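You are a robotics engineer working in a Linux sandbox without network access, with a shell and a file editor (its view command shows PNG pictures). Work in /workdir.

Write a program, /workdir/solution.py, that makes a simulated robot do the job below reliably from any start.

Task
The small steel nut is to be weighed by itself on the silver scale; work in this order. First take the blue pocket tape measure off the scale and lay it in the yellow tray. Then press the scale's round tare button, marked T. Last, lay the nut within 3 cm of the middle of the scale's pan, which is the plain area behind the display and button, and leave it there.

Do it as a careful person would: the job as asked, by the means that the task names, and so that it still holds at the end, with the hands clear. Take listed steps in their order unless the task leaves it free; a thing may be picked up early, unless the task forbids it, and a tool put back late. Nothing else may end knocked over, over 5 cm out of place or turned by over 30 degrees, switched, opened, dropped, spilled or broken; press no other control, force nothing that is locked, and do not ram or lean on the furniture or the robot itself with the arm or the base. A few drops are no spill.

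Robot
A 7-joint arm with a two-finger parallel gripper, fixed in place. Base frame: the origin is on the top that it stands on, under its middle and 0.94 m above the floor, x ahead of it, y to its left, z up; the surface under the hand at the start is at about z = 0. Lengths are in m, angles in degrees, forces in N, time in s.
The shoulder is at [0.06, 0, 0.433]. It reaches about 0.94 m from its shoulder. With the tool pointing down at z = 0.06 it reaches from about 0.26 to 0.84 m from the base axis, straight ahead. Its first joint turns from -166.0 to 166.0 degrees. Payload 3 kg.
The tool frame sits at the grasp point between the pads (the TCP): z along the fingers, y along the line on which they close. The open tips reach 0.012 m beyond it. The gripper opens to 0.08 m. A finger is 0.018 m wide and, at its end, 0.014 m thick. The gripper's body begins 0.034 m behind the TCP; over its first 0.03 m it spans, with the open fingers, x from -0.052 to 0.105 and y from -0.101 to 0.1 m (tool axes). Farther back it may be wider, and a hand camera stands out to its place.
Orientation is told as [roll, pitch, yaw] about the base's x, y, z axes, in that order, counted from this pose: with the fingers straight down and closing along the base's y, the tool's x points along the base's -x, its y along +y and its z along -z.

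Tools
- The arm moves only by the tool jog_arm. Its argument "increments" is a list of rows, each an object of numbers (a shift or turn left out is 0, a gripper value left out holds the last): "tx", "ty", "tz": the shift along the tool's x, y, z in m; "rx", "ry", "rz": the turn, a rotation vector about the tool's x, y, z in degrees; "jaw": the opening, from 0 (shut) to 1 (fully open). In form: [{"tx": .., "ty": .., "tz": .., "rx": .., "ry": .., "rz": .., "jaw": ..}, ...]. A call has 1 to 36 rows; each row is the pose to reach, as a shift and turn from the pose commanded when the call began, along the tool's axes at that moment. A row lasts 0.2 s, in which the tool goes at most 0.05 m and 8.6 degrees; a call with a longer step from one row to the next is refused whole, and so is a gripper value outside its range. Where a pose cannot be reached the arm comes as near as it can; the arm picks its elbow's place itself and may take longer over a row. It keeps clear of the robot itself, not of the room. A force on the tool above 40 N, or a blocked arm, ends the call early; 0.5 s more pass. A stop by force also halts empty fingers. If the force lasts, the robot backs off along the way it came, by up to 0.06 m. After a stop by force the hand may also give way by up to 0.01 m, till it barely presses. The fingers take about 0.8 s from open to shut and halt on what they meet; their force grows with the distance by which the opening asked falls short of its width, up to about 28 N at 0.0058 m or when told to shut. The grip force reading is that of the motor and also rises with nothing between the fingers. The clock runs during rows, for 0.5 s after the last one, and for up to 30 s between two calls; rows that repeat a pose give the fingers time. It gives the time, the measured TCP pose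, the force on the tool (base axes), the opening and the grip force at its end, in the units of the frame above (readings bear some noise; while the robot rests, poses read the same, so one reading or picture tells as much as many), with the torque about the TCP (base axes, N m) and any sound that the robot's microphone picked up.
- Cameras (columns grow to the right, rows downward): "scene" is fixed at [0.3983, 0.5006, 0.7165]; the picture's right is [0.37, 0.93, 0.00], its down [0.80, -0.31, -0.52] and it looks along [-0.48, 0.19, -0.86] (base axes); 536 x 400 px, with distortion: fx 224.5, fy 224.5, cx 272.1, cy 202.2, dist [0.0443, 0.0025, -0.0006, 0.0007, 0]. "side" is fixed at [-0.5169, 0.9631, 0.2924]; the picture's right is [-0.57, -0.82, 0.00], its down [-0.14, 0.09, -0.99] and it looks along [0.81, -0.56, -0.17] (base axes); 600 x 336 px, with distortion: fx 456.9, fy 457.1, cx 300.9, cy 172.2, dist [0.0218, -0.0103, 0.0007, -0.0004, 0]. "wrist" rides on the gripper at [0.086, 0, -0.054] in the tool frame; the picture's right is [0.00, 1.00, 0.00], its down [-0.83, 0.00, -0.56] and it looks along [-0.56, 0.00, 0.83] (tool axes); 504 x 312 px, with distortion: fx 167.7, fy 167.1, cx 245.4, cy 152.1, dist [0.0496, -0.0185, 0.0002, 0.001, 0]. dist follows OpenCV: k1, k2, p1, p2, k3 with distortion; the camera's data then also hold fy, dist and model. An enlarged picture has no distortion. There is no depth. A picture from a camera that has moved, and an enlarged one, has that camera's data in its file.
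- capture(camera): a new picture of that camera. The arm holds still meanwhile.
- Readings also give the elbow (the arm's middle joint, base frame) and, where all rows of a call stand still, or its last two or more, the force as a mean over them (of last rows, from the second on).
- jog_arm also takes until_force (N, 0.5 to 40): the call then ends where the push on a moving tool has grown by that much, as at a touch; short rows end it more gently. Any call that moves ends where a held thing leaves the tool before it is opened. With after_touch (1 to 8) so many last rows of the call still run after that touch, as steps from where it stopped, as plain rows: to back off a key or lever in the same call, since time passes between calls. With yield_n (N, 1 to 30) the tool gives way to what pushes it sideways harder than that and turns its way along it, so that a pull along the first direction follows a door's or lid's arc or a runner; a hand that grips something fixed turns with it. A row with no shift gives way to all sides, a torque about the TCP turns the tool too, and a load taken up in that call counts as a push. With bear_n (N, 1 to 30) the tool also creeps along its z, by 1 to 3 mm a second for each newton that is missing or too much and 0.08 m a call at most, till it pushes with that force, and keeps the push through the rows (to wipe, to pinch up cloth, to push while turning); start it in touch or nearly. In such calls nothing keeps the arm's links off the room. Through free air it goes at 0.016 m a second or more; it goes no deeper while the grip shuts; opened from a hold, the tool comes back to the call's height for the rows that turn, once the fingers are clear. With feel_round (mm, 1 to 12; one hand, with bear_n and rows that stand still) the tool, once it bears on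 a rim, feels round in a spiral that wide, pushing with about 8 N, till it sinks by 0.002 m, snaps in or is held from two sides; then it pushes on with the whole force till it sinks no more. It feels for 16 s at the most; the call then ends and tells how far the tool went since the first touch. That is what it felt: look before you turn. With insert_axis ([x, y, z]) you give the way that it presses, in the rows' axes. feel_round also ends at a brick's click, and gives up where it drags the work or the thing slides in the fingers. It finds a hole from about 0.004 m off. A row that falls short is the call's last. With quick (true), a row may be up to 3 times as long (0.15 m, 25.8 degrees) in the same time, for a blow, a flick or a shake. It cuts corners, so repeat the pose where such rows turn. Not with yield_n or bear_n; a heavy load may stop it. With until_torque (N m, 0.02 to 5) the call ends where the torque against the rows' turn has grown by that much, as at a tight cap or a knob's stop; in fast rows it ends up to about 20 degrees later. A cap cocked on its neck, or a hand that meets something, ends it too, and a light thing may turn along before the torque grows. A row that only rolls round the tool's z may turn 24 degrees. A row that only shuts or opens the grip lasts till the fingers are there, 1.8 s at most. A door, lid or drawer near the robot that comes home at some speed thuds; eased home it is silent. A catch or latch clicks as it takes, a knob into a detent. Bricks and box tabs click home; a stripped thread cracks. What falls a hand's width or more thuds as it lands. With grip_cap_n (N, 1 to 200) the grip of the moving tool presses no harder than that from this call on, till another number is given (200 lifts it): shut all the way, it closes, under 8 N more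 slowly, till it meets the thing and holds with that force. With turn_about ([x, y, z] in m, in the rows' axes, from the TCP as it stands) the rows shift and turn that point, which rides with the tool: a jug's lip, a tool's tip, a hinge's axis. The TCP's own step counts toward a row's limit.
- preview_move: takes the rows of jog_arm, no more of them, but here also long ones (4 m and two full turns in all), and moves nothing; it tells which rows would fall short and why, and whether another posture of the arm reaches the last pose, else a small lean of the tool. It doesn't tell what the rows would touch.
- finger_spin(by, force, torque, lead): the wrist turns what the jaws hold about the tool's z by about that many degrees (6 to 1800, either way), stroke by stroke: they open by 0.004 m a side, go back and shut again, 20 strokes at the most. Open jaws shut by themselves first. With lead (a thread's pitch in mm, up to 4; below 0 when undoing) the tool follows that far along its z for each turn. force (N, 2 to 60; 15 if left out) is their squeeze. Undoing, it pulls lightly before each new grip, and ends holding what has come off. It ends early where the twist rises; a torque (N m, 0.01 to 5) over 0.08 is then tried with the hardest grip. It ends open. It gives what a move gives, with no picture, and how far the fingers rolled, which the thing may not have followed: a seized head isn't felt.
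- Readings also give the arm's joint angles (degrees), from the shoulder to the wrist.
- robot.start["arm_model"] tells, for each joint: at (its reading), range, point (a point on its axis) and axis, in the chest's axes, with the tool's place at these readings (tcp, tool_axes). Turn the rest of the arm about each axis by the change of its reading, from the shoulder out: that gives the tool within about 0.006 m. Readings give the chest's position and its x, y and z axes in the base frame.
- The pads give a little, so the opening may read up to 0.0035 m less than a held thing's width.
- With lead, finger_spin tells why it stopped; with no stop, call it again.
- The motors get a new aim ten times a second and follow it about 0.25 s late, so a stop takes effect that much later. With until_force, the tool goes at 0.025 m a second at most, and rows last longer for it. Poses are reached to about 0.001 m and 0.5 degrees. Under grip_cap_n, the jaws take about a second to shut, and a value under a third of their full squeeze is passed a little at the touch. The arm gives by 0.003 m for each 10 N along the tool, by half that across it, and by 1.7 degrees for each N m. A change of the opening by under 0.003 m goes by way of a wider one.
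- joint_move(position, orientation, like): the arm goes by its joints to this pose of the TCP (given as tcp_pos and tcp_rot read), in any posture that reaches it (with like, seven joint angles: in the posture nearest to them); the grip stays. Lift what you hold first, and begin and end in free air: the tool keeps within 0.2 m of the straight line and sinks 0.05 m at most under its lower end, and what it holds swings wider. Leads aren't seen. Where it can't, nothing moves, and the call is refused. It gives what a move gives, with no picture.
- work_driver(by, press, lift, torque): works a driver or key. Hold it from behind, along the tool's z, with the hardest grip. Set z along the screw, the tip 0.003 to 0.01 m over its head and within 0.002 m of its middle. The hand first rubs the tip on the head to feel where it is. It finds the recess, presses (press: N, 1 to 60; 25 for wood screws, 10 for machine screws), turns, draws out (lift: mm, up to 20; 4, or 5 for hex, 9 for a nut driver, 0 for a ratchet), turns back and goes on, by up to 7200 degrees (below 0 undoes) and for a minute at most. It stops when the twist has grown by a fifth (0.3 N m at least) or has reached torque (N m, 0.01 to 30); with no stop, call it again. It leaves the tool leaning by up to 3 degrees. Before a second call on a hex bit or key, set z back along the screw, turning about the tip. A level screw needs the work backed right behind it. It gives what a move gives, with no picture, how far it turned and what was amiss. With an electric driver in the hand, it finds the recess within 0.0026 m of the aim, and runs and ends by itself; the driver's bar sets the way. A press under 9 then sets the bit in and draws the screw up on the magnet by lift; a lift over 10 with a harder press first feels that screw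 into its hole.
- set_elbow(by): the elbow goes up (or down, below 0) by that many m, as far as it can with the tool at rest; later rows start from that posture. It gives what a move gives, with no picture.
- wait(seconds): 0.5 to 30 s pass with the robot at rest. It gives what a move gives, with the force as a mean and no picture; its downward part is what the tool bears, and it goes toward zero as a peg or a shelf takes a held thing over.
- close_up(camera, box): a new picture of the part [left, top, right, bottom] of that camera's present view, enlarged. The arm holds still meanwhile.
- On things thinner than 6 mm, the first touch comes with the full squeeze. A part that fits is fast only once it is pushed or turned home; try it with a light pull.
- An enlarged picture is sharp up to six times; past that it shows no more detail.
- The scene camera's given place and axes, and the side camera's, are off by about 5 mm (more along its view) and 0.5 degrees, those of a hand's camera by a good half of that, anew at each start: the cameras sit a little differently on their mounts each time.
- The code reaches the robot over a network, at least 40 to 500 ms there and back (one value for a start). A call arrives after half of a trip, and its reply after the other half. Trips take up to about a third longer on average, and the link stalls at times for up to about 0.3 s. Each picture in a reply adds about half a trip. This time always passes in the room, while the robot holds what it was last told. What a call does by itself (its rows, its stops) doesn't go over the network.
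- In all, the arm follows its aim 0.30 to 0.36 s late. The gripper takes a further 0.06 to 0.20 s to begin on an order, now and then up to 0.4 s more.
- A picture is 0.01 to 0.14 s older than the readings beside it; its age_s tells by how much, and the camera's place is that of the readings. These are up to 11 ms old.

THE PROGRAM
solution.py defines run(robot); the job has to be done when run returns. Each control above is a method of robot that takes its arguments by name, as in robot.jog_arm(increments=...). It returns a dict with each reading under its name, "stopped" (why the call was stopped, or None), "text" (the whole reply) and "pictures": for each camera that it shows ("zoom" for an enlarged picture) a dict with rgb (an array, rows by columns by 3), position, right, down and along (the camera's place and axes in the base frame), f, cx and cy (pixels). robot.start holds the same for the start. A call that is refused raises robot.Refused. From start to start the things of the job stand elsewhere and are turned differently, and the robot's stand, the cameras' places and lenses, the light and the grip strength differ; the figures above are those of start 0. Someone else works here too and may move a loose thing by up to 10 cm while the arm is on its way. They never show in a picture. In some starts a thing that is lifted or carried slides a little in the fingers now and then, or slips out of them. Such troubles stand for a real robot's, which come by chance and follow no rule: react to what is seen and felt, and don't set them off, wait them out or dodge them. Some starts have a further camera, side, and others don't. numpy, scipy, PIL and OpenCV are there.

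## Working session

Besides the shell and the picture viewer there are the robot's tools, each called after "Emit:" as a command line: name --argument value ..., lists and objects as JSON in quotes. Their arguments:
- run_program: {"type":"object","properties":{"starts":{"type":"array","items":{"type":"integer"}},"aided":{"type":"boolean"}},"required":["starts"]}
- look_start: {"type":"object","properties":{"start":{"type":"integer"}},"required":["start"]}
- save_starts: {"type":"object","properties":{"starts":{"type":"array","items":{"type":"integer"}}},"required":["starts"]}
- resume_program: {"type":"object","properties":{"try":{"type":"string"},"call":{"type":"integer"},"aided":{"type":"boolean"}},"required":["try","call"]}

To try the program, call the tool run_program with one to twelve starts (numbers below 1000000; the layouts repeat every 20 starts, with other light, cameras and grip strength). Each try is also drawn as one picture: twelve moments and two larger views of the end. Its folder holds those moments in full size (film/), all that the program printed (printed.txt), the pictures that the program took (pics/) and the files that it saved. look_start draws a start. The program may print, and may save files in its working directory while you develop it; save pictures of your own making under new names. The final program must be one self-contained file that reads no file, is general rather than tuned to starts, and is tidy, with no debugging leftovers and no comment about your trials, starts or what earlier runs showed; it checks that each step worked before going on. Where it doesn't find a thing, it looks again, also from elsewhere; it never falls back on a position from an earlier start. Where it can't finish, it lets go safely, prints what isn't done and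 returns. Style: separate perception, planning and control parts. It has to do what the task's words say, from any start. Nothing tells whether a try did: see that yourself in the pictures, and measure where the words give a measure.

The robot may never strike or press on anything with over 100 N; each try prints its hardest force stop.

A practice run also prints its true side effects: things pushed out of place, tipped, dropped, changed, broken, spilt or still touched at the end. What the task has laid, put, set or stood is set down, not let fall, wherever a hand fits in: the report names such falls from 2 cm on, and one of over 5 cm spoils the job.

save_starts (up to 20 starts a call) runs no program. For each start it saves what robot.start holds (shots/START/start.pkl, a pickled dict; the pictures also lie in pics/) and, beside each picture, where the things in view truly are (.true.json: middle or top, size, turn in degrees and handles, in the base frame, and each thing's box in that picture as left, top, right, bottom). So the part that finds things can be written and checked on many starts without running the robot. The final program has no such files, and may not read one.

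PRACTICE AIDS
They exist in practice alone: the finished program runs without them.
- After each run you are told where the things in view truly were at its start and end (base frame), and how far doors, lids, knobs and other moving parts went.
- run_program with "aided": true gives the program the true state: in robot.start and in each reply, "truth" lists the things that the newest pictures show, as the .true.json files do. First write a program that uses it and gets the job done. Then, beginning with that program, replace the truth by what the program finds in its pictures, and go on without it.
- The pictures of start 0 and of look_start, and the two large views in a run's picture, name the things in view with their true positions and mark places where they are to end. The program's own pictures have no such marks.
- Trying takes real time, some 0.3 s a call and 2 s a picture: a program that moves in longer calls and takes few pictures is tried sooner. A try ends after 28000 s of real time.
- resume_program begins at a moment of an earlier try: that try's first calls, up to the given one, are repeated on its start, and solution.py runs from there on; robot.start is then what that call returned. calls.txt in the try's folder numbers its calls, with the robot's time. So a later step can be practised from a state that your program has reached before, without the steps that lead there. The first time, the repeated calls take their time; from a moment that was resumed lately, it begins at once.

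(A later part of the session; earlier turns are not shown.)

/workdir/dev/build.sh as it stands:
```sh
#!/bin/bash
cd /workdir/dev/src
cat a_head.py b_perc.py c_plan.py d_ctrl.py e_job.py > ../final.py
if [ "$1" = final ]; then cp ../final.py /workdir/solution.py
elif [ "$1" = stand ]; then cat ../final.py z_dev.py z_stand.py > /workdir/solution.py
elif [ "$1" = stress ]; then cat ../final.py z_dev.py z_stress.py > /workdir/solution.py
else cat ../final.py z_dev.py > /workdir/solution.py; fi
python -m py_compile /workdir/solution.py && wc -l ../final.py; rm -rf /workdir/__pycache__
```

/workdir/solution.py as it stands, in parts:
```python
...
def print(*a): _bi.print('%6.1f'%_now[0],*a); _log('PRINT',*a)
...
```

Emit:
run_program --starts '[543,548,540,545,550,557]' --aided true

```text
start 543: the program ran to its end; ended at 232 s after 150 calls; force stops 0; side effects: none; picture: runs/047_start543/film.png
truly, at the start (base frame, m): pocket tape measure middle [0.405, 0.608, 0.034], turned -135.0 degrees; yellow to test tray top [0.159, 0.292, 0.002], turned 79.0 degrees; parts scale tare button middle [0.296, 0.644, 0.019], slid to -0.0 (shut 0.0, open 0.002); nut middle [0.233, 0.587, 0.004], turned -135.0 degrees; parts scale pan top [0.408, 0.61, 0.018], turned -135.0 degrees; paper towel roll middle [0.445, 0.169, 0.105], turned -135.0 degrees; long cardboard box middle [0.612, 0.103, 0.068], turned -143.0 degrees; laptop lead middle [0.628, 0.286, 0.005]; work glove middle [0.414, 0.395, 0.011]; right monitor screen middle [0.776, 0.057, 0.402], turned to 2.9 degrees (shut -4.0, open 14.0); laptop power supply middle [0.325, -0.014, 0.014], turned -135.0 degrees; right monitor middle [0.79, 0.038, 0.172], turned -142.0 degrees; yellow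 tray middle [0.159, 0.292, 0.018], turned 79.0 degrees
truly, at the end (base frame, m): pocket tape measure middle [0.157, 0.29, 0.02], turned -146.0 degrees; yellow to test tray top [0.159, 0.292, 0.002], turned 79.0 degrees; parts scale tare button middle [0.296, 0.644, 0.019], slid to -0.0 (shut 0.0, open 0.002); nut middle [0.404, 0.608, 0.022], turned -32.0 degrees; parts scale pan top [0.408, 0.61, 0.018], turned -135.0 degrees; yellow tray middle [0.159, 0.292, 0.018], turned 79.0 degrees; paper towel roll middle [0.445, 0.169, 0.105], turned -135.0 degrees; work glove middle [0.414, 0.395, 0.011]; laptop power supply middle [0.325, -0.014, 0.014], turned -135.0 degrees; parts scale middle [0.396, 0.623, 0.009], turned -135.0 degrees
truly, parts that move: parts scale tare button slides from 0 (shut) to 2 (open) mm: -0 at the start, -0 to 2 on the way, -0 at the end; right monitor screen turns from -4 (shut) to 14 (open) degrees: 2.9 at the start, 2.9 to 2.9 on the way, 2.9 at the end; laptop lid turns from 0 (shut) to 125 (open) degrees: 96 at the start, 96 to 96 on the way, 96 at the end
 166.9 HOOK bench [0.28  0.555 0.008] tilt 90
 171.2 Trying again to lay the nut on the middle of the pan: the nut slipped out of the fingers.
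 226.0 Done: the tape measure is in the tray, the scale is tared, and the nut lies on its pan.
 232.1 calls 150 pics 49 previews 11 real 589 cpu 16

start 548: the program ran to its end; ended at 256 s after 163 calls; force stops 0; side effects: none; picture: runs/047_start548/film.png
truly, at the start (base frame, m): pocket tape measure middle [0.37, 0.714, 0.034], turned -135.0 degrees; yellow to test tray top [0.163, 0.348, 0.002], turned -114.0 degrees; parts scale tare button middle [0.261, 0.75, 0.019], slid to -0.0 (shut 0.0, open 0.002); nut middle [0.198, 0.693, 0.004], turned -135.0 degrees; parts scale pan top [0.373, 0.716, 0.018], turned -135.0 degrees; yellow tray middle [0.163, 0.348, 0.018], turned -114.0 degrees
truly, at the end (base frame, m): pocket tape measure middle [0.158, 0.345, 0.02], turned -135.0 degrees; yellow to test tray top [0.163, 0.348, 0.002], turned -114.0 degrees; parts scale tare button middle [0.261, 0.751, 0.019], slid to -0.0 (shut 0.0, open 0.002); nut middle [0.362, 0.712, 0.022], turned 97.0 degrees; parts scale pan top [0.373, 0.716, 0.018], turned -135.0 degrees; yellow tray middle [0.163, 0.348, 0.018], turned -114.0 degrees; paper towel roll middle [0.41, 0.275, 0.105], turned -135.0 degrees; work glove middle [0.378, 0.501, 0.011]; laptop power supply middle [0.29, 0.092, 0.014], turned -135.0 degrees
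truly, parts that move: parts scale tare button slides from 0 (shut) to 2 (open) mm: -0 at the start, -0 to 2 on the way, -0 at the end; laptop lid turns from 0 (shut) to 125 (open) degrees: 96 at the start, 96 to 96 on the way, 96 at the end
 156.3 HOOK across [0.259 0.691 0.008] tilt 90
 159.7 Trying again to lay the nut on the middle of the pan: the nut slipped out of the fingers.
 249.9 Done: the tape measure is in the tray, the scale is tared, and the nut lies on its pan.
 255.6 calls 163 pics 48 previews 13 real 679 cpu 16

start 540: the program ran to its end; ended at 237 s after 145 calls; force stops 0; side effects: none; picture: runs/047_start540/film.png
truly, at the start (base frame, m): pocket tape measure middle [0.335, 0.679, 0.034], turned -135.0 degrees; yellow to test tray top [0.045, 0.46, 0.002], turned -53.0 degrees; parts scale tare button middle [0.225, 0.715, 0.019], slid to -0.0 (shut 0.0, open 0.002); nut middle [0.163, 0.658, 0.004], turned -135.0 degrees; parts scale pan top [0.338, 0.68, 0.018], turned -135.0 degrees; yellow tray middle [0.045, 0.46, 0.018], turned -53.0 degrees; work glove middle [0.343, 0.465, 0.011]; paper towel roll middle [0.375, 0.239, 0.105], turned -135.0 degrees; parts scale middle [0.325, 0.693, 0.009], turned -135.0 degrees
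truly, at the end (base frame, m): pocket tape measure middle [0.038, 0.459, 0.02], turned -135.0 degrees; yellow to test tray top [0.045, 0.46, 0.002], turned -53.0 degrees; parts scale tare button middle [0.225, 0.715, 0.019], slid to -0.0 (shut 0.0, open 0.002); nut middle [0.335, 0.68, 0.022], turned 128.0 degrees; parts scale pan top [0.338, 0.68, 0.018], turned -135.0 degrees; yellow tray middle [0.045, 0.46, 0.018], turned -53.0 degrees; work glove middle [0.343, 0.465, 0.011]; parts scale middle [0.325, 0.693, 0.009], turned -135.0 degrees; paper towel roll middle [0.375, 0.239, 0.105], turned -135.0 degrees
truly, parts that move: parts scale tare button slides from 0 (shut) to 2 (open) mm: -0 at the start, -0 to 2 on the way, -0 at the end; laptop lid turns from 0 (shut) to 125 (open) degrees: 96 at the start, 96 to 96 on the way, 96 at the end
 174.4 HOOK across [0.237 0.636 0.004] tilt 0
 178.3 Trying again to lay the nut on the middle of the pan: the nut slipped out of the fingers.
 230.1 Done: the tape measure is in the tray, the scale is tared, and the nut lies on its pan.
 236.7 calls 145 pics 44 previews 9 real 600 cpu 10

start 545: the program ran to its end; ended at 288 s after 185 calls; force stops 0; side effects: none; picture: runs/047_start545/film.png
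truly, at the start (base frame, m): pocket tape measure middle [0.405, 0.608, 0.034], turned -135.0 degrees; yellow to test tray top [0.107, 0.419, 0.002], turned -23.0 degrees; parts scale tare button middle [0.296, 0.644, 0.019], slid to -0.0 (shut 0.0, open 0.002); nut middle [0.233, 0.587, 0.004], turned -135.0 degrees; parts scale pan top [0.408, 0.61, 0.018], turned -135.0 degrees; yellow tray middle [0.107, 0.419, 0.018], turned -23.0 degrees; work glove middle [0.414, 0.395, 0.011]; paper towel roll middle [0.445, 0.169, 0.105], turned -135.0 degrees; parts scale middle [0.396, 0.622, 0.009], turned -135.0 degrees
truly, at the end (base frame, m): pocket tape measure middle [0.106, 0.414, 0.02], turned -135.0 degrees; yellow to test tray top [0.107, 0.419, 0.002], turned -23.0 degrees; parts scale tare button middle [0.296, 0.644, 0.019], slid to -0.0 (shut 0.0, open 0.002); nut middle [0.401, 0.609, 0.022], turned 89.0 degrees; parts scale pan top [0.408, 0.61, 0.018], turned -135.0 degrees; yellow tray middle [0.107, 0.419, 0.018], turned -23.0 degrees; work glove middle [0.414, 0.395, 0.011]; parts scale middle [0.396, 0.622, 0.009], turned -135.0 degrees; paper towel roll middle [0.445, 0.169, 0.105], turned -135.0 degrees
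truly, parts that move: parts scale tare button slides from 0 (shut) to 2 (open) mm: -0 at the start, -0 to 2 on the way, -0 at the end; laptop lid turns from 0 (shut) to 125 (open) degrees: 96 at the start, 96 to 96 on the way, 96 at the end
 157.3 HOOK across [0.288 0.587 0.008] tilt 90
 160.6 Trying again to lay the nut on the middle of the pan: the nut slipped out of the fingers.
 281.5 Done: the tape measure is in the tray, the scale is tared, and the nut lies on its pan.
 287.8 calls 185 pics 71 previews 10 real 687 cpu 36

start 550: the program ran to its end; ended at 282 s after 152 calls; force stops 0; side effects: none; picture: runs/047_start550/film.png
truly, at the start (base frame, m): pocket tape measure middle [0.405, 0.608, 0.034], turned -135.0 degrees; yellow to test tray top [0.019, 0.366, 0.002], turned -153.0 degrees; parts scale tare button middle [0.296, 0.644, 0.019], slid to -0.0 (shut 0.0, open 0.002); nut middle [0.233, 0.587, 0.004], turned -135.0 degrees; parts scale pan top [0.408, 0.61, 0.018], turned -135.0 degrees; paper towel roll middle [0.445, 0.169, 0.105], turned -135.0 degrees; work glove middle [0.414, 0.395, 0.011]; long cardboard box middle [0.612, 0.103, 0.068], turned -143.0 degrees; laptop lead middle [0.628, 0.286, 0.005]; right monitor screen middle [0.776, 0.057, 0.402], turned to 2.9 degrees (shut -4.0, open 14.0); parts scale middle [0.396, 0.622, 0.009], turned -135.0 degrees; laptop power supply middle [0.325, -0.014, 0.014], turned -135.0 degrees
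truly, at the end (base frame, m): pocket tape measure middle [0.016, 0.361, 0.02], turned -135.0 degrees; yellow to test tray top [0.019, 0.366, 0.002], turned -153.0 degrees; parts scale tare button middle [0.296, 0.644, 0.019], slid to -0.0 (shut 0.0, open 0.002); nut middle [0.403, 0.61, 0.022], turned -31.0 degrees; parts scale pan top [0.408, 0.61, 0.018], turned -135.0 degrees; yellow tray middle [0.019, 0.366, 0.018], turned -153.0 degrees; work glove middle [0.414, 0.395, 0.011]
truly, parts that move: parts scale tare button slides from 0 (shut) to 2 (open) mm: -0 at the start, -0 to 2 on the way, -0 at the end; right monitor screen turns from -4 (shut) to 14 (open) degrees: 2.9 at the start, 2.9 to 2.9 on the way, 2.9 at the end; pull-out desk tray slides from 0 (shut) to 250 (open) mm: 0 at the start, 0 to 0 on the way, 0 at the end; laptop lid turns from 0 (shut) to 125 (open) degrees: 96 at the start, 96 to 96 on the way, 96 at the end
 200.1 HOOK pan [0.34  0.626 0.026] tilt 90
 205.8 Trying again to lay the nut on the middle of the pan: the nut slipped out of the fingers.
 273.7 Done: the tape measure is in the tray, the scale is tared, and the nut lies on its pan.
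 281.4 calls 152 pics 51 previews 9 real 674 cpu 17

start 557: the program ran to its end; ended at 257 s after 158 calls; force stops 0; side effects: none; picture: runs/047_start557/film.png
truly, at the start (base frame, m): pocket tape measure middle [0.37, 0.643, 0.034], turned -135.0 degrees; yellow to test tray top [0.13, 0.338, 0.002], turned 55.0 degrees; parts scale tare button middle [0.261, 0.68, 0.019], slid to -0.0 (shut 0.0, open 0.002); nut middle [0.198, 0.622, 0.004], turned -135.0 degrees; parts scale pan top [0.373, 0.645, 0.018], turned -135.0 degrees; paper towel roll middle [0.41, 0.204, 0.105], turned -135.0 degrees; work glove middle [0.378, 0.43, 0.011]; yellow tray middle [0.13, 0.338, 0.018], turned 55.0 degrees; laptop lead middle [0.593, 0.321, 0.005]; long cardboard box middle [0.576, 0.138, 0.068], turned -143.0 degrees; parts scale middle [0.36, 0.658, 0.009], turned -135.0 degrees
truly, at the end (base frame, m): pocket tape measure middle [0.127, 0.333, 0.02], turned -135.0 degrees; yellow to test tray top [0.13, 0.338, 0.002], turned 55.0 degrees; parts scale tare button middle [0.261, 0.68, 0.019], slid to -0.0 (shut 0.0, open 0.002); nut middle [0.23, 0.629, 0.004], turned -111.0 degrees; parts scale pan top [0.373, 0.645, 0.018], turned -135.0 degrees; parts scale middle [0.36, 0.658, 0.009], turned -135.0 degrees; work glove middle [0.378, 0.43, 0.011]; yellow tray middle [0.13, 0.338, 0.018], turned 55.0 degrees; laptop lid middle [0.639, 0.723, 0.159], turned to 96.0 degrees (shut 0.0, open 125.0)
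truly, parts that move: parts scale tare button slides from 0 (shut) to 2 (open) mm: -0 at the start, -0 to 2 on the way, -0 at the end; laptop lid turns from 0 (shut) to 125 (open) degrees: 96 at the start, 96 to 96 on the way, 96 at the end
 250.2 Stopped: hook failed. Not done: lay the nut on the middle of the pan; check that the tape measure is still in the tray.
 256.9 calls 158 pics 43 previews 8 real 542 cpu 9
```

```bash
cd /workdir && awk '/PRINT Trying/{f=1} f' runs/047_start545/log.txt | grep -v "None$" | cut -c1-190 | grep -v "close_up\|capture" | head -80
```

```text
 160.6 PRINT Trying again to lay the nut on the middle of the pan: the nut slipped out of the fingers.
 162.2 103 jog_arm 4 {}  [0.3406, 0.6048, 0.1254] [-0.1, 0.0, 68.9] F [-0.37, 0.25, 0.1] gap 0.0   
 164.0 104 jog_arm 1 {} {'jaw': 1.0} [0.3406, 0.6049, 0.1253] [-0.1, 0.0, 68.9] F [0.12, -0.22, 0.15] gap 0.08   
 164.9 105 jog_arm 1 {} {'jaw': 1.0} [0.3406, 0.6049, 0.1253] [-0.1, 0.0, 68.9] F [-0.07, 0.18, 0.27] gap 0.08   
 166.3 106 jog_arm 3 {}  [0.3428, 0.6057, 0.1078] [-0.1, -0.3, 65.0] F [0.32, 0.26, -0.25] gap 0.08   
 190.5 127 jog_arm 12 {}  [0.3431, 0.6048, 0.1077] [0.0, 0.0, 124.9] F [0.14, -0.13, -0.18] gap 0.08   
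 190.5       measure_standing_nut [0.2903 0.5874 0.008 ] yaw 42.0 tilt 90.0 err [-1.9  1.4 -0. ] -3.0 truetilt 90
 197.8 133 jog_arm 6 {}  [0.2898, 0.5877, 0.0892] [0.1, 0.1, 128.5] F [0.12, 0.56, -0.27] gap 0.08   
 197.8       measure_standing_nut [0.2904 0.5883 0.008 ] yaw 42.0 tilt 90.0 err [-2.6  0.8  0. ] -3.0 truetilt 90
 197.8 135 preview_move every row is in reach
 202.8 136 jog_arm 15 {}  [0.2897, 0.5883, 0.0905] [0.1, 0.2, 43.8] F [0.02, 0.28, -0.1] gap 0.08   
 202.8       measure_standing_nut [0.2886 0.5874 0.008 ] yaw 48.0 tilt 90.0 err [-0.7  0.1  0. ] 3.0 truetilt 90
 206.0 138 jog_arm 7 {}  [0.2879, 0.5845, 0.0381] [0.1, -0.1, 43.8] F [-0.01, -0.03, -0.29] gap 0.08   
 206.0       measure_standing_nut [0.2902 0.5881 0.008 ] yaw 42.0 tilt 90.0 err [-2.3  0.8  0. ] -3.0 truetilt 90
 208.5 140 jog_arm 1 {} {'jaw': 0.42500000000000004} [0.2879, 0.5845, 0.0381] [0.1, -0.1, 43.8] F [0.21, -0.17, 0.04] gap 0.0335   
 212.6 141 jog_arm 20 {'until_force': 3}  [0.2854, 0.5865, 0.0125] [0.1, -0.1, 43.8] F [-0.3, 0.1, 1.0] gap 0.0335 stopped in row 17: the force on the tool changed by as much as was asked; t
 213.9 142 jog_arm 3 {}  [0.2861, 0.586, 0.0133] [0.1, -0.1, 43.8] F [0.04, 0.01, 0.18] gap 0.0335   
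 215.3 143 jog_arm 1 {} {'jaw': 0.0} [0.2861, 0.586, 0.0132] [0.1, -0.1, 43.3] F [0.04, -0.12, -0.1] gap 0.0078   
 216.7 144 jog_arm 3 {}  [0.2803, 0.5862, 0.0143] [0.1, -0.1, 43.3] F [0.08, -0.07, 0.19] gap 0.0078   
 216.7 145 preview_move every row is in reach
 223.5 146 jog_arm 29 {}  [0.4071, 0.6066, 0.0417] [0.2, 33.7, -179.5] F [0.32, 0.02, -0.28] gap 0.0078   
 226.5 148 jog_arm 18 {'until_force': 3}  [0.4065, 0.6056, 0.0331] [-0.3, 34.0, 179.9] F [-0.5, 0.3, 2.0] gap 0.0078 stopped in row 10: the force on the tool changed by as much as was asked;
 227.8 149 jog_arm 1 {} {'jaw': 0.42500000000000004} [0.4065, 0.6055, 0.0332] [-0.3, 34.0, 179.9] F [0.15, 0.37, 0.42] gap 0.0338   
 230.0 150 jog_arm 7 {}  [0.407, 0.6062, 0.1257] [-0.3, 34.0, 179.8] F [0.13, -0.26, 0.27] gap 0.0338   
 231.6 151 jog_arm 1 {} {'jaw': 1.0} [0.407, 0.6062, 0.1255] [-0.3, 34.0, 179.9] F [-0.07, -0.04, -0.08] gap 0.08   
 236.9 152 jog_arm 23 {}  [0.4076, 0.6071, 0.1074] [-0.3, 0.2, 60.2] F [0.0, 0.43, -0.14] gap 0.08   
 236.9       measure_standing_nut [0.4042 0.6069 0.026 ] yaw 0.0 tilt 90.0 err [ 1.2  0.9 -0. ] 0.0 truetilt 90
 239.2 154 jog_arm 3 {}  [0.4044, 0.6075, 0.1084] [0.2, 0.1, 60.7] F [-0.24, 0.18, -0.17] gap 0.08   
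 239.2       measure_standing_nut [0.4046 0.6061 0.026 ] yaw 174.0 tilt 90.0 err [ 1.6  0.1 -0. ] -6.0 truetilt 90
 239.2 156 preview_move every row is in reach
 242.4 157 jog_arm 7 {}  [0.4049, 0.6051, 0.1078] [0.1, 0.0, 83.7] F [0.19, 0.32, -0.15] gap 0.08   
 242.4       measure_standing_nut [0.4047 0.6066 0.026 ] yaw 0.0 tilt 90.0 err [ 1.7  0.6 -0. ] 0.0 truetilt 90
 245.5 159 jog_arm 7 {}  [0.4045, 0.6069, 0.055] [-0.4, -0.1, 84.2] F [0.24, 0.31, -0.17] gap 0.08   
 245.5       measure_standing_nut [0.4046 0.606  0.026 ] yaw 174.0 tilt 90.0 err [ 1.6 -0.  -0. ] -6.0 truetilt 90
 247.8 161 jog_arm 1 {} {'jaw': 0.42500000000000004} [0.4045, 0.6069, 0.055] [-0.4, -0.1, 84.2] F [0.07, -0.14, -0.04] gap 0.0339   
 251.7 162 jog_arm 19 {'until_force': 3}  [0.4052, 0.6068, 0.0304] [0.2, 0.1, 84.2] F [0.8, -0.1, 1.0] gap 0.0337 stopped in row 17: the force on the tool changed by as much as was asked; th
 253.1 163 jog_arm 3 {}  [0.4052, 0.607, 0.0313] [0.3, 0.1, 84.2] F [-0.06, 0.22, 0.06] gap 0.0337   
 254.3 164 jog_arm 1 {} {'jaw': 0.0} [0.4052, 0.607, 0.0312] [0.3, 0.1, 83.7] F [-0.11, -0.36, 0.22] gap 0.0178   
 254.3 165 preview_move every row is in reach
 259.3 166 jog_arm 21 {}  [0.405, 0.6069, 0.0421] [0.0, 34.5, -179.6] F [0.45, -0.23, -0.42] gap 0.0178   
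 262.4 168 jog_arm 18 {'until_force': 3}  [0.404, 0.6084, 0.0333] [-0.3, 34.0, -179.8] F [-1.1, 1.3, 1.2] gap 0.0178 stopped in row 11: the force on the tool changed by as much as was asked;
 263.5 169 jog_arm 1 {} {'jaw': 0.42500000000000004} [0.404, 0.6083, 0.0333] [-0.3, 34.0, -179.8] F [-0.05, 0.12, 0.22] gap 0.0338   
 265.7 170 jog_arm 7 {}  [0.4048, 0.6083, 0.1252] [0.0, 33.8, 180.0] F [0.12, -0.26, 0.24] gap 0.0338   
 267.3 171 jog_arm 1 {} {'jaw': 1.0} [0.4048, 0.6083, 0.125] [0.0, 33.8, 180.0] F [0.17, 0.2, 0.16] gap 0.08   
 272.8 172 jog_arm 24 {}  [0.4073, 0.6066, 0.1074] [-0.1, -0.1, 60.2] F [-0.1, -0.04, -0.21] gap 0.08   
 272.8       measure_nut [0.4023 0.609  0.022 ] yaw 31.0 tilt 0.0 err [ 0.  -1.3 -0. ] 2.0 truetilt 0
 274.4 174 jog_arm 3 {}  [0.4029, 0.6093, 0.1088] [-0.1, -0.1, 60.7] F [-0.14, 0.08, 0.14] gap 0.08   
 274.4       measure_nut [0.4022 0.6098 0.022 ] yaw 30.7 tilt 0.0 err [ 0.8 -1.1 -0. ] 1.7 truetilt 0
 276.9 176 jog_arm 7 {}  [0.312, 0.6596, 0.1249] [0.0, 0.2, 69.1] F [-0.35, 0.06, 0.25] gap 0.08   
 278.3 178 jog_arm 1 {} {'jaw': 1.0} [0.312, 0.6595, 0.1249] [0.0, 0.2, 69.1] F [0.07, 0.07, -0.37] gap 0.08   
 281.5 179 jog_arm 12 {}  [0.1108, 0.417, 0.1225] [0.2, -0.1, 83.2] F [0.02, -0.46, 0.07] gap 0.08   
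 281.5       measure_tape [0.1108 0.4172 0.019 ] yaw 46.3 tilt 0.0 err [-5.7  1.1 -1. ] 1.3 truetilt 0
 281.5 PRINT Done: the tape measure is in the tray, the scale is tared, and the nut lies on its pan.
 283.3 182 jog_arm 1 {} {'jaw': 1.0} [0.1109, 0.4171, 0.1225] [0.2, -0.1, 83.2] F [0.04, 0.02, 0.24] gap 0.08   
 284.6 183 jog_arm 3 {}  [0.1107, 0.4172, 0.1242] [0.2, -0.1, 83.2] F [-0.37, -0.05, -0.11] gap 0.08   
 285.8 184 jog_arm 1 {} {'jaw': 1.0} [0.1107, 0.4172, 0.1242] [0.2, -0.1, 83.2] F [-0.05, 0.08, 0.07] gap 0.08   
 287.8 185 jog_arm 6 {}  [0.1111, 0.4175, 0.2012] [0.2, -0.1, 83.2] F [-0.19, -0.34, 0.16] gap 0.08   
 287.8 PRINT calls 185 pics 71 previews 10 real 687 cpu 36
```

View /workdir/runs/047_start548/film.png

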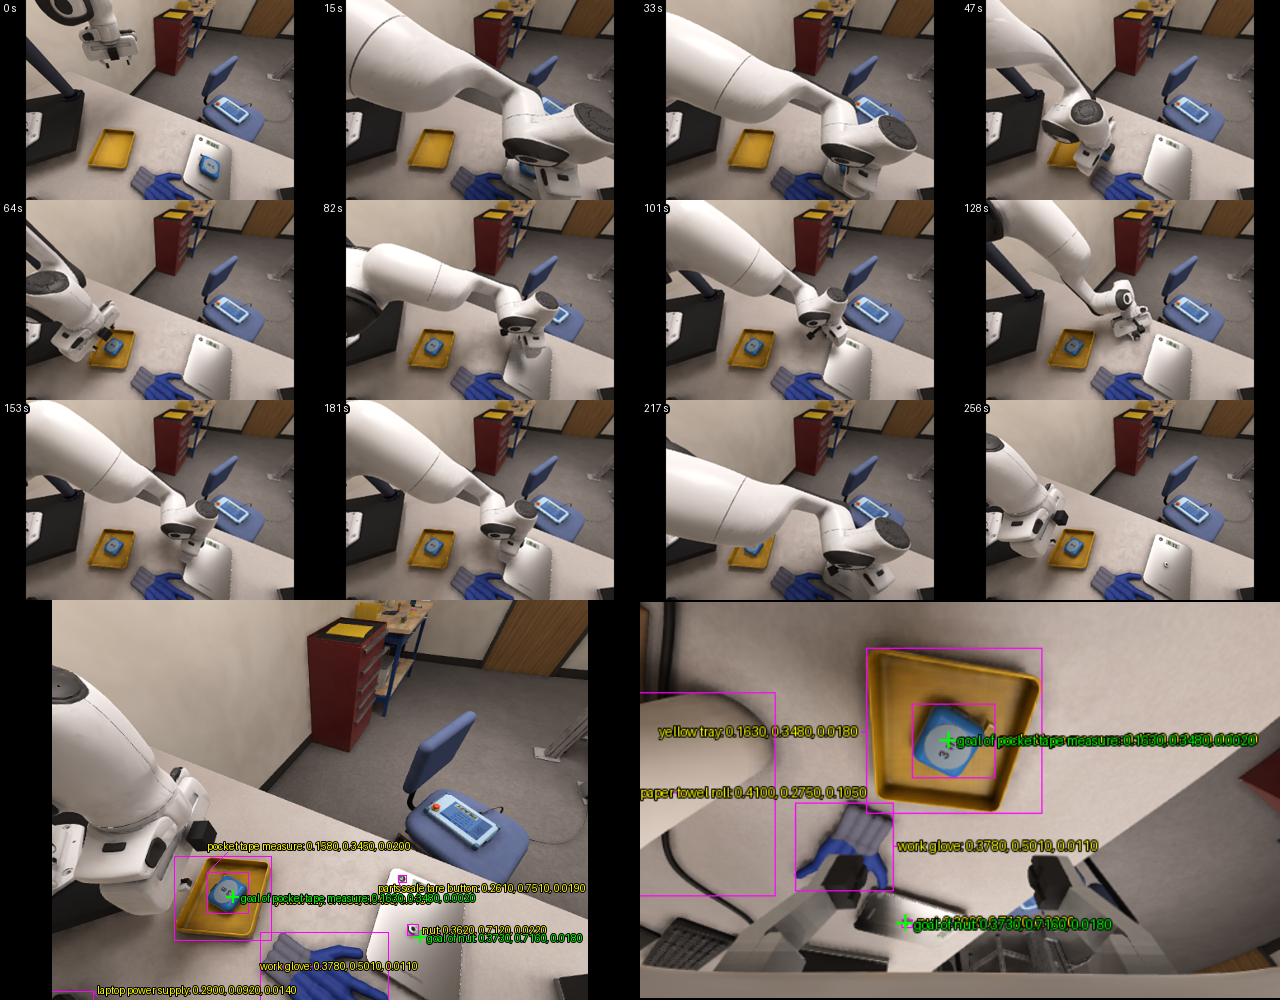

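```bash
cd /workdir && dev/build.sh final && cp solution.py dev/final_v5.py && rm -rf dev/src_v5 && cp -r dev/src dev/src_v5 && md5sum solution.py && (python -m pyflakes solution.py 2>&1 | head); awk 'length>120' solution.py | wc -l; grep -n "open(\|truth\|pickle\|print(" solution.py; grep -n "#" solution.py | cut -c1-170; python - <<'E'
import re,ast
s=open('/workdir/solution.py').read()
t=ast.parse(s)
names=[n.name for n in ast.walk(t) if isinstance(n,(ast.FunctionDef,ast.ClassDef))]+[x.id for n in t.body if isinstance(n,ast.Assign) for tt in n.targets for x in ast.walk(tt) if isinstance(x,ast.Name)]
print('unused:',[n for n in names if len(re.findall(r'\b'+n+r'\b',s))<2])
E
```

```text
1466 ../final.py
6d203dd152de3c6ec69c26ced81a01fb  solution.py
python3.13: No module named pyflakes
0
1235:                    print(f"Trying again to {name}: {mishap}.")
1461:        print("Done: the tape measure is in the tray, the scale is tared, and the nut lies on its pan.")
1463:        print(f"Stopped: {reason}. Not done: {'; '.join(name for name, _ in job.steps)}.")
16:# ---------------------------------------------------------------- known shapes
18:TAPE_SIZE = np.array([0.0655, 0.0655, 0.030])  # the case; lock and hook are on an x face
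19:TAPE_WITH_HOOK = np.array([0.0815, 0.0655])  # the room it needs, whichever x face that is
25:# The scale's frame lies in the middle of its display, x toward the button, y toward the pan.
39:REACH = (0.18, 0.92)  # things are looked for at these distances from the shoulder's axis
45:# -------------------------------------------------------------------- geometry
138:# ------------------------------------------------------------------ perception
142:TAPE_AND_MIRROR_IMAGE = np.vstack([TAPE_CASE, TAPE_CASE - UP * TAPE_SIZE[2]])  # as on the shiny pan
143:TAPE_UPPER_HALF = np.maximum(TAPE_CASE, [-1, 0, -1])  # of one that stands on edge, y up
145:LABEL_WEIGHT = 3  # its edge is sharp, while shade blurs that of the case
607:# -------------------------------------------------------------------- planning
609:WRIST_MIDDLE, WRIST_PLAY = 45.0, 150.0  # the hand's yaw, counted from its azimuth, stays within middle ± play
610:EASY_REACH = 0.77  # up to here the hand can point straight down
611:LEANS = (0, 8, 16, 24)  # leaning the fingers outward reaches farther
613:TIPPING = 34  # a standing nut that is tipped this far comes to lie flat
906:# --------------------------------------------------------------------- control
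908:# Joint angles that lead the forearm out from behind the robot's mast, ending with the hand ahead.
1066:# --------------------------------------------------------------------- the job
1084:        self.nut_may_stand = False  # it lies flat until it has fallen
1220:        self.tried = []  # the poses tried since the last grip that held
1462:    except Exception as reason:  # whatever it is, the hand has to end empty and clear
unused: []
```

Emit:
run_program --starts '[5000,5001,5002,5003,5004,5005,5006,5007,5008,5009]'

```text
start 5000: the program ran to its end; ended at 196 s after 134 calls; force stops 0; side effects: none; picture: runs/048_start5000/film.png
truly, at the start (base frame, m): pocket tape measure middle [0.335, 0.679, 0.034], turned -135.0 degrees; yellow to test tray top [0.044, 0.46, 0.002], turned -53.0 degrees; parts scale tare button middle [0.225, 0.715, 0.019], slid to -0.0 (shut 0.0, open 0.002); nut middle [0.163, 0.658, 0.004], turned -135.0 degrees; parts scale pan top [0.338, 0.68, 0.018], turned -135.0 degrees; yellow tray middle [0.044, 0.46, 0.018], turned -53.0 degrees; paper towel roll middle [0.375, 0.24, 0.105], turned -135.0 degrees; work glove middle [0.343, 0.465, 0.011]
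truly, at the end (base frame, m): pocket tape measure middle [0.041, 0.458, 0.02], turned -135.0 degrees; yellow to test tray top [0.044, 0.46, 0.002], turned -53.0 degrees; parts scale tare button middle [0.225, 0.715, 0.019], slid to -0.0 (shut 0.0, open 0.002); nut middle [0.332, 0.682, 0.022], turned -82.0 degrees; parts scale pan top [0.338, 0.68, 0.018], turned -135.0 degrees; yellow tray middle [0.044, 0.46, 0.018], turned -53.0 degrees; work glove middle [0.343, 0.465, 0.011]; paper towel roll middle [0.375, 0.24, 0.105], turned -135.0 degrees; parts scale middle [0.325, 0.693, 0.009], turned -135.0 degrees; pull-out desk tray middle [0.326, 0.608, -0.099], slid to 0.0 (shut 0.0, open 0.25)
truly, parts that move: parts scale tare button slides from 0 (shut) to 2 (open) mm: -0 at the start, -0 to 2 on the way, -0 at the end; pull-out desk tray slides from 0 (shut) to 250 (open) mm: 0 at the start, 0 to 0 on the way, 0 at the end; laptop lid turns from 0 (shut) to 125 (open) degrees: 96 at the start, 96 to 96 on the way, 96 at the end
Trying again to lay the nut on the middle of the pan: the nut slipped out of the fingers.
Done: the tape measure is in the tray, the scale is tared, and the nut lies on its pan.

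start 5001: the program ran to its end; ended at 190 s after 144 calls; force stops 0; side effects: none; picture: runs/048_start5001/film.png
truly, at the start (base frame, m): pocket tape measure middle [0.441, 0.643, 0.034], turned -135.0 degrees; yellow to test tray top [0.189, 0.259, 0.002], turned -171.0 degrees; parts scale tare button middle [0.331, 0.68, 0.019], slid to -0.0 (shut 0.0, open 0.002); nut middle [0.269, 0.622, 0.004], turned -135.0 degrees; parts scale pan top [0.444, 0.645, 0.018], turned -135.0 degrees; yellow tray middle [0.189, 0.259, 0.018], turned -171.0 degrees
truly, at the end (base frame, m): pocket tape measure middle [0.188, 0.266, 0.02], turned -76.0 degrees; yellow to test tray top [0.189, 0.259, 0.002], turned -171.0 degrees; parts scale tare button middle [0.331, 0.68, 0.019], slid to -0.0 (shut 0.0, open 0.002); nut middle [0.442, 0.64, 0.022], turned -120.0 degrees; parts scale pan top [0.444, 0.645, 0.018], turned -135.0 degrees; yellow tray middle [0.189, 0.259, 0.018], turned -171.0 degrees; paper towel roll middle [0.481, 0.204, 0.105], turned -135.0 degrees; work glove middle [0.449, 0.43, 0.011]; laptop power supply middle [0.361, 0.021, 0.014], turned -135.0 degrees
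truly, parts that move: parts scale tare button slides from 0 (shut) to 2 (open) mm: -0 at the start, -0 to 2 on the way, -0 at the end; laptop lid turns from 0 (shut) to 125 (open) degrees: 96 at the start, 96 to 96 on the way, 96 at the end
Done: the tape measure is in the tray, the scale is tared, and the nut lies on its pan.

start 5002: the program ran to its end; ended at 128 s after 105 calls; force stops 0; side effects: none; picture: runs/048_start5002/film.png
truly, at the start (base frame, m): pocket tape measure middle [0.441, 0.643, 0.034], turned -135.0 degrees; yellow to test tray top [0.156, 0.557, 0.002], turned 130.0 degrees; parts scale tare button middle [0.331, 0.68, 0.019], slid to -0.0 (shut 0.0, open 0.002); nut middle [0.269, 0.622, 0.004], turned -135.0 degrees; parts scale pan top [0.444, 0.645, 0.018], turned -135.0 degrees; paper towel roll middle [0.481, 0.204, 0.105], turned -135.0 degrees; work glove middle [0.449, 0.43, 0.011]; long cardboard box middle [0.647, 0.138, 0.068], turned -143.0 degrees; laptop lead middle [0.664, 0.322, 0.005]; right monitor screen middle [0.811, 0.093, 0.402], turned to 2.9 degrees (shut -4.0, open 14.0); laptop power supply middle [0.361, 0.021, 0.014], turned -135.0 degrees
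truly, at the end (base frame, m): pocket tape measure middle [0.152, 0.554, 0.02], turned -135.0 degrees; yellow to test tray top [0.156, 0.556, 0.002], turned 130.0 degrees; parts scale tare button middle [0.331, 0.68, 0.019], slid to -0.0 (shut 0.0, open 0.002); nut middle [0.442, 0.642, 0.022], turned -121.0 degrees; parts scale pan top [0.444, 0.645, 0.018], turned -135.0 degrees; yellow tray middle [0.156, 0.556, 0.018], turned 130.0 degrees; parts scale middle [0.431, 0.658, 0.009], turned -135.0 degrees; work glove middle [0.449, 0.43, 0.011]; pull-out desk tray middle [0.432, 0.572, -0.099], slid to 0.0 (shut 0.0, open 0.25)
truly, parts that move: parts scale tare button slides from 0 (shut) to 2 (open) mm: -0 at the start, -0 to 2 on the way, -0 at the end; right monitor screen turns from -4 (shut) to 14 (open) degrees: 2.9 at the start, 2.9 to 2.9 on the way, 2.9 at the end; pull-out desk tray slides from 0 (shut) to 250 (open) mm: 0 at the start, 0 to 0 on the way, 0 at the end; laptop lid turns from 0 (shut) to 125 (open) degrees: 96 at the start, 96 to 96 on the way, 96 at the end
Done: the tape measure is in the tray, the scale is tared, and the nut lies on its pan.

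start 5003: the program ran to its end; ended at 198 s after 125 calls; force stops 0; side effects: none; picture: runs/048_start5003/film.png
truly, at the start (base frame, m): pocket tape measure middle [0.406, 0.608, 0.034], turned -135.0 degrees; yellow to test tray top [0.159, 0.292, 0.002], turned 79.0 degrees; parts scale tare button middle [0.296, 0.644, 0.019], slid to -0.0 (shut 0.0, open 0.002); nut middle [0.233, 0.587, 0.004], turned -135.0 degrees; parts scale pan top [0.409, 0.61, 0.018], turned -135.0 degrees; yellow tray middle [0.159, 0.292, 0.018], turned 79.0 degrees; work glove middle [0.414, 0.395, 0.011]; parts scale middle [0.396, 0.622, 0.009], turned -135.0 degrees
truly, at the end (base frame, m): pocket tape measure middle [0.154, 0.291, 0.02], turned -149.0 degrees; yellow to test tray top [0.159, 0.292, 0.002], turned 79.0 degrees; parts scale tare button middle [0.296, 0.644, 0.019], slid to -0.0 (shut 0.0, open 0.002); nut middle [0.408, 0.608, 0.022], turned -120.0 degrees; parts scale pan top [0.409, 0.61, 0.018], turned -135.0 degrees; yellow tray middle [0.159, 0.292, 0.018], turned 79.0 degrees; paper towel roll middle [0.445, 0.169, 0.105], turned -135.0 degrees; work glove middle [0.414, 0.395, 0.011]; laptop power supply middle [0.325, -0.014, 0.014], turned -135.0 degrees; parts scale middle [0.396, 0.622, 0.009], turned -135.0 degrees
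truly, parts that move: parts scale tare button slides from 0 (shut) to 2 (open) mm: -0 at the start, -0 to 2 on the way, -0 at the end; pull-out desk tray slides from 0 (shut) to 250 (open) mm: 0 at the start, 0 to 0 on the way, 0 at the end; laptop lid turns from 0 (shut) to 125 (open) degrees: 96 at the start, 96 to 96 on the way, 96 at the end
Trying again to lay the tape measure in the tray: the tape measure slipped out of the fingers.
Done: the tape measure is in the tray, the scale is tared, and the nut lies on its pan.

start 5004: the program ran to its end; ended at 182 s after 109 calls; force stops 0; side effects: none; picture: runs/048_start5004/film.png
truly, at the start (base frame, m): pocket tape measure middle [0.405, 0.608, 0.034], turned -135.0 degrees; yellow to test tray top [0.035, 0.397, 0.002], turned 98.0 degrees; parts scale tare button middle [0.296, 0.644, 0.019], slid to -0.0 (shut 0.0, open 0.002); nut middle [0.233, 0.587, 0.004], turned -135.0 degrees; parts scale pan top [0.408, 0.61, 0.018], turned -135.0 degrees; yellow tray middle [0.035, 0.397, 0.018], turned 98.0 degrees; parts scale middle [0.396, 0.622, 0.009], turned -135.0 degrees; work glove middle [0.414, 0.395, 0.011]
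truly, at the end (base frame, m): pocket tape measure middle [0.029, 0.396, 0.02], turned -135.0 degrees; yellow to test tray top [0.035, 0.397, 0.002], turned 98.0 degrees; parts scale tare button middle [0.296, 0.644, 0.019], slid to -0.0 (shut 0.0, open 0.002); nut middle [0.409, 0.611, 0.022], turned -179.0 degrees; parts scale pan top [0.408, 0.61, 0.018], turned -135.0 degrees; yellow tray middle [0.035, 0.397, 0.018], turned 98.0 degrees; work glove middle [0.414, 0.395, 0.011]
truly, parts that move: parts scale tare button slides from 0 (shut) to 2 (open) mm: -0 at the start, -0 to 2 on the way, -0 at the end; laptop lid turns from 0 (shut) to 125 (open) degrees: 96 at the start, 96 to 96 on the way, 96 at the end
Done: the tape measure is in the tray, the scale is tared, and the nut lies on its pan.

start 5005: the program ran to its end; ended at 228 s after 129 calls; force stops 0; side effects: none; picture: runs/048_start5005/film.png
truly, at the start (base frame, m): pocket tape measure middle [0.406, 0.608, 0.034], turned -135.0 degrees; yellow to test tray top [0.107, 0.419, 0.002], turned -23.0 degrees; parts scale tare button middle [0.296, 0.644, 0.019], slid to -0.0 (shut 0.0, open 0.002); nut middle [0.233, 0.587, 0.004], turned -135.0 degrees; parts scale pan top [0.409, 0.61, 0.018], turned -135.0 degrees; yellow tray middle [0.107, 0.419, 0.018], turned -23.0 degrees; work glove middle [0.414, 0.395, 0.011]; parts scale middle [0.396, 0.622, 0.009], turned -135.0 degrees; paper towel roll middle [0.445, 0.169, 0.105], turned -135.0 degrees
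truly, at the end (base frame, m): pocket tape measure middle [0.102, 0.417, 0.02], turned -135.0 degrees; yellow to test tray top [0.108, 0.419, 0.002], turned -23.0 degrees; parts scale tare button middle [0.296, 0.644, 0.019], slid to -0.0 (shut 0.0, open 0.002); nut middle [0.409, 0.609, 0.022], turned -120.0 degrees; parts scale pan top [0.409, 0.61, 0.018], turned -135.0 degrees; yellow tray middle [0.108, 0.419, 0.018], turned -23.0 degrees; work glove middle [0.414, 0.395, 0.011]; parts scale middle [0.396, 0.622, 0.009], turned -135.0 degrees; paper towel roll middle [0.445, 0.169, 0.105], turned -135.0 degrees
truly, parts that move: parts scale tare button slides from 0 (shut) to 2 (open) mm: -0 at the start, -0 to 2 on the way, -0 at the end; laptop lid turns from 0 (shut) to 125 (open) degrees: 96 at the start, 96 to 96 on the way, 96 at the end
Trying again to lay the nut on the middle of the pan: the nut slipped out of the fingers.
Done: the tape measure is in the tray, the scale is tared, and the nut lies on its pan.

start 5006: the program ran to its end; ended at 147 s after 111 calls; force stops 0; side effects: none; picture: runs/048_start5006/film.png
truly, at the start (base frame, m): pocket tape measure middle [0.405, 0.679, 0.034], turned -135.0 degrees; yellow to test tray top [0.036, 0.459, 0.002], turned -21.0 degrees; parts scale tare button middle [0.296, 0.715, 0.019], slid to -0.0 (shut 0.0, open 0.002); nut middle [0.233, 0.658, 0.004], turned -135.0 degrees; parts scale pan top [0.408, 0.68, 0.018], turned -135.0 degrees; yellow tray middle [0.036, 0.459, 0.018], turned -21.0 degrees
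truly, at the end (base frame, m): pocket tape measure middle [0.033, 0.455, 0.02], turned -135.0 degrees; yellow to test tray top [0.036, 0.459, 0.002], turned -21.0 degrees; parts scale tare button middle [0.296, 0.715, 0.019], slid to -0.0 (shut 0.0, open 0.002); nut middle [0.412, 0.68, 0.022], turned -117.0 degrees; parts scale pan top [0.408, 0.68, 0.018], turned -135.0 degrees; yellow tray middle [0.036, 0.459, 0.018], turned -21.0 degrees; work glove middle [0.414, 0.465, 0.011]
truly, parts that move: parts scale tare button slides from 0 (shut) to 2 (open) mm: -0 at the start, -0 to 2 on the way, -0 at the end; laptop lid turns from 0 (shut) to 125 (open) degrees: 96 at the start, 96 to 96 on the way, 96 at the end
Done: the tape measure is in the tray, the scale is tared, and the nut lies on its pan.

start 5007: the program ran to its end; ended at 137 s after 94 calls; force stops 0; side effects: none; picture: runs/048_start5007/film.png
truly, at the start (base frame, m): pocket tape measure middle [0.335, 0.608, 0.034], turned -135.0 degrees; yellow to test tray top [-0.006, 0.352, 0.002], turned -34.0 degrees; parts scale tare button middle [0.225, 0.644, 0.019], slid to -0.0 (shut 0.0, open 0.002); nut middle [0.163, 0.587, 0.004], turned -135.0 degrees; parts scale pan top [0.338, 0.61, 0.018], turned -135.0 degrees; paper towel roll middle [0.375, 0.169, 0.105], turned -135.0 degrees; work glove middle [0.343, 0.395, 0.011]; laptop lead middle [0.558, 0.286, 0.005]; long cardboard box middle [0.541, 0.103, 0.068], turned -143.0 degrees; right monitor screen middle [0.705, 0.057, 0.402], turned to 2.9 degrees (shut -4.0, open 14.0); parts scale middle [0.325, 0.622, 0.009], turned -135.0 degrees; laptop power supply middle [0.255, -0.014, 0.014], turned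 -135.0 degrees
truly, at the end (base frame, m): pocket tape measure middle [-0.009, 0.351, 0.02], turned -135.0 degrees; yellow to test tray top [-0.006, 0.352, 0.002], turned -34.0 degrees; parts scale tare button middle [0.225, 0.644, 0.019], slid to -0.0 (shut 0.0, open 0.002); nut middle [0.339, 0.606, 0.022], turned -174.0 degrees; parts scale pan top [0.338, 0.61, 0.018], turned -135.0 degrees; yellow tray middle [-0.006, 0.352, 0.018], turned -34.0 degrees; work glove middle [0.343, 0.395, 0.011]; paper towel roll middle [0.375, 0.169, 0.105], turned -135.0 degrees
truly, parts that move: parts scale tare button slides from 0 (shut) to 2 (open) mm: -0 at the start, -0 to 2 on the way, -0 at the end; right monitor screen turns from -4 (shut) to 14 (open) degrees: 2.9 at the start, 2.9 to 2.9 on the way, 2.9 at the end; laptop lid turns from 0 (shut) to 125 (open) degrees: 96 at the start, 96 to 96 on the way, 96 at the end
Done: the tape measure is in the tray, the scale is tared, and the nut lies on its pan.

start 5008: the program ran to its end; ended at 164 s after 100 calls; force stops 0; side effects: none; picture: runs/048_start5008/film.png
truly, at the start (base frame, m): pocket tape measure middle [0.37, 0.714, 0.034], turned -135.0 degrees; yellow to test tray top [0.163, 0.348, 0.002], turned -114.0 degrees; parts scale tare button middle [0.261, 0.75, 0.019], slid to -0.0 (shut 0.0, open 0.002); nut middle [0.198, 0.693, 0.004], turned -135.0 degrees; parts scale pan top [0.373, 0.716, 0.018], turned -135.0 degrees; yellow tray middle [0.163, 0.348, 0.018], turned -114.0 degrees; work glove middle [0.378, 0.501, 0.011]; parts scale middle [0.36, 0.729, 0.009], turned -135.0 degrees; paper towel roll middle [0.41, 0.275, 0.105], turned -135.0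 degrees
truly, at the end (base frame, m): pocket tape measure middle [0.157, 0.346, 0.02], turned -135.0 degrees; yellow to test tray top [0.163, 0.348, 0.002], turned -114.0 degrees; parts scale tare button middle [0.261, 0.75, 0.019], slid to -0.0 (shut 0.0, open 0.002); nut middle [0.368, 0.709, 0.022], turned -174.0 degrees; parts scale pan top [0.373, 0.716, 0.018], turned -135.0 degrees; yellow tray middle [0.163, 0.348, 0.018], turned -114.0 degrees; paper towel roll middle [0.41, 0.275, 0.105], turned -135.0 degrees; work glove middle [0.378, 0.501, 0.011]; laptop power supply middle [0.29, 0.092, 0.014], turned -135.0 degrees
truly, parts that move: parts scale tare button slides from 0 (shut) to 2 (open) mm: -0 at the start, -0 to 2 on the way, -0 at the end; laptop lid turns from 0 (shut) to 125 (open) degrees: 96 at the start, 96 to 96 on the way, 96 at the end
Done: the tape measure is in the tray, the scale is tared, and the nut lies on its pan.

start 5009: the program ran to its end; ended at 162 s after 109 calls; force stops 0; side effects: none; picture: runs/048_start5009/film.png
truly, at the start (base frame, m): pocket tape measure middle [0.405, 0.679, 0.034], turned -135.0 degrees; yellow to test tray top [0.115, 0.482, 0.002], turned 160.0 degrees; parts scale tare button middle [0.296, 0.715, 0.019], slid to -0.0 (shut 0.0, open 0.002); nut middle [0.233, 0.658, 0.004], turned -135.0 degrees; parts scale pan top [0.408, 0.68, 0.018], turned -135.0 degrees; yellow tray middle [0.115, 0.482, 0.018], turned 160.0 degrees
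truly, at the end (base frame, m): pocket tape measure middle [0.11, 0.478, 0.02], turned -135.0 degrees; yellow to test tray top [0.115, 0.482, 0.002], turned 160.0 degrees; parts scale tare button middle [0.296, 0.715, 0.019], slid to -0.0 (shut 0.0, open 0.002); nut middle [0.407, 0.679, 0.022], turned -117.0 degrees; parts scale pan top [0.408, 0.68, 0.018], turned -135.0 degrees; yellow tray middle [0.115, 0.482, 0.018], turned 160.0 degrees; work glove middle [0.414, 0.465, 0.011]; parts scale middle [0.396, 0.693, 0.009], turned -135.0 degrees; paper towel roll middle [0.445, 0.24, 0.105], turned -135.0 degrees
truly, parts that move: parts scale tare button slides from 0 (shut) to 2 (open) mm: -0 at the start, -0 to 2 on the way, -0 at the end; laptop lid turns from 0 (shut) to 125 (open) degrees: 96 at the start, 96 to 96 on the way, 96 at the end
Done: the tape measure is in the tray, the scale is tared, and the nut lies on its pan.
```

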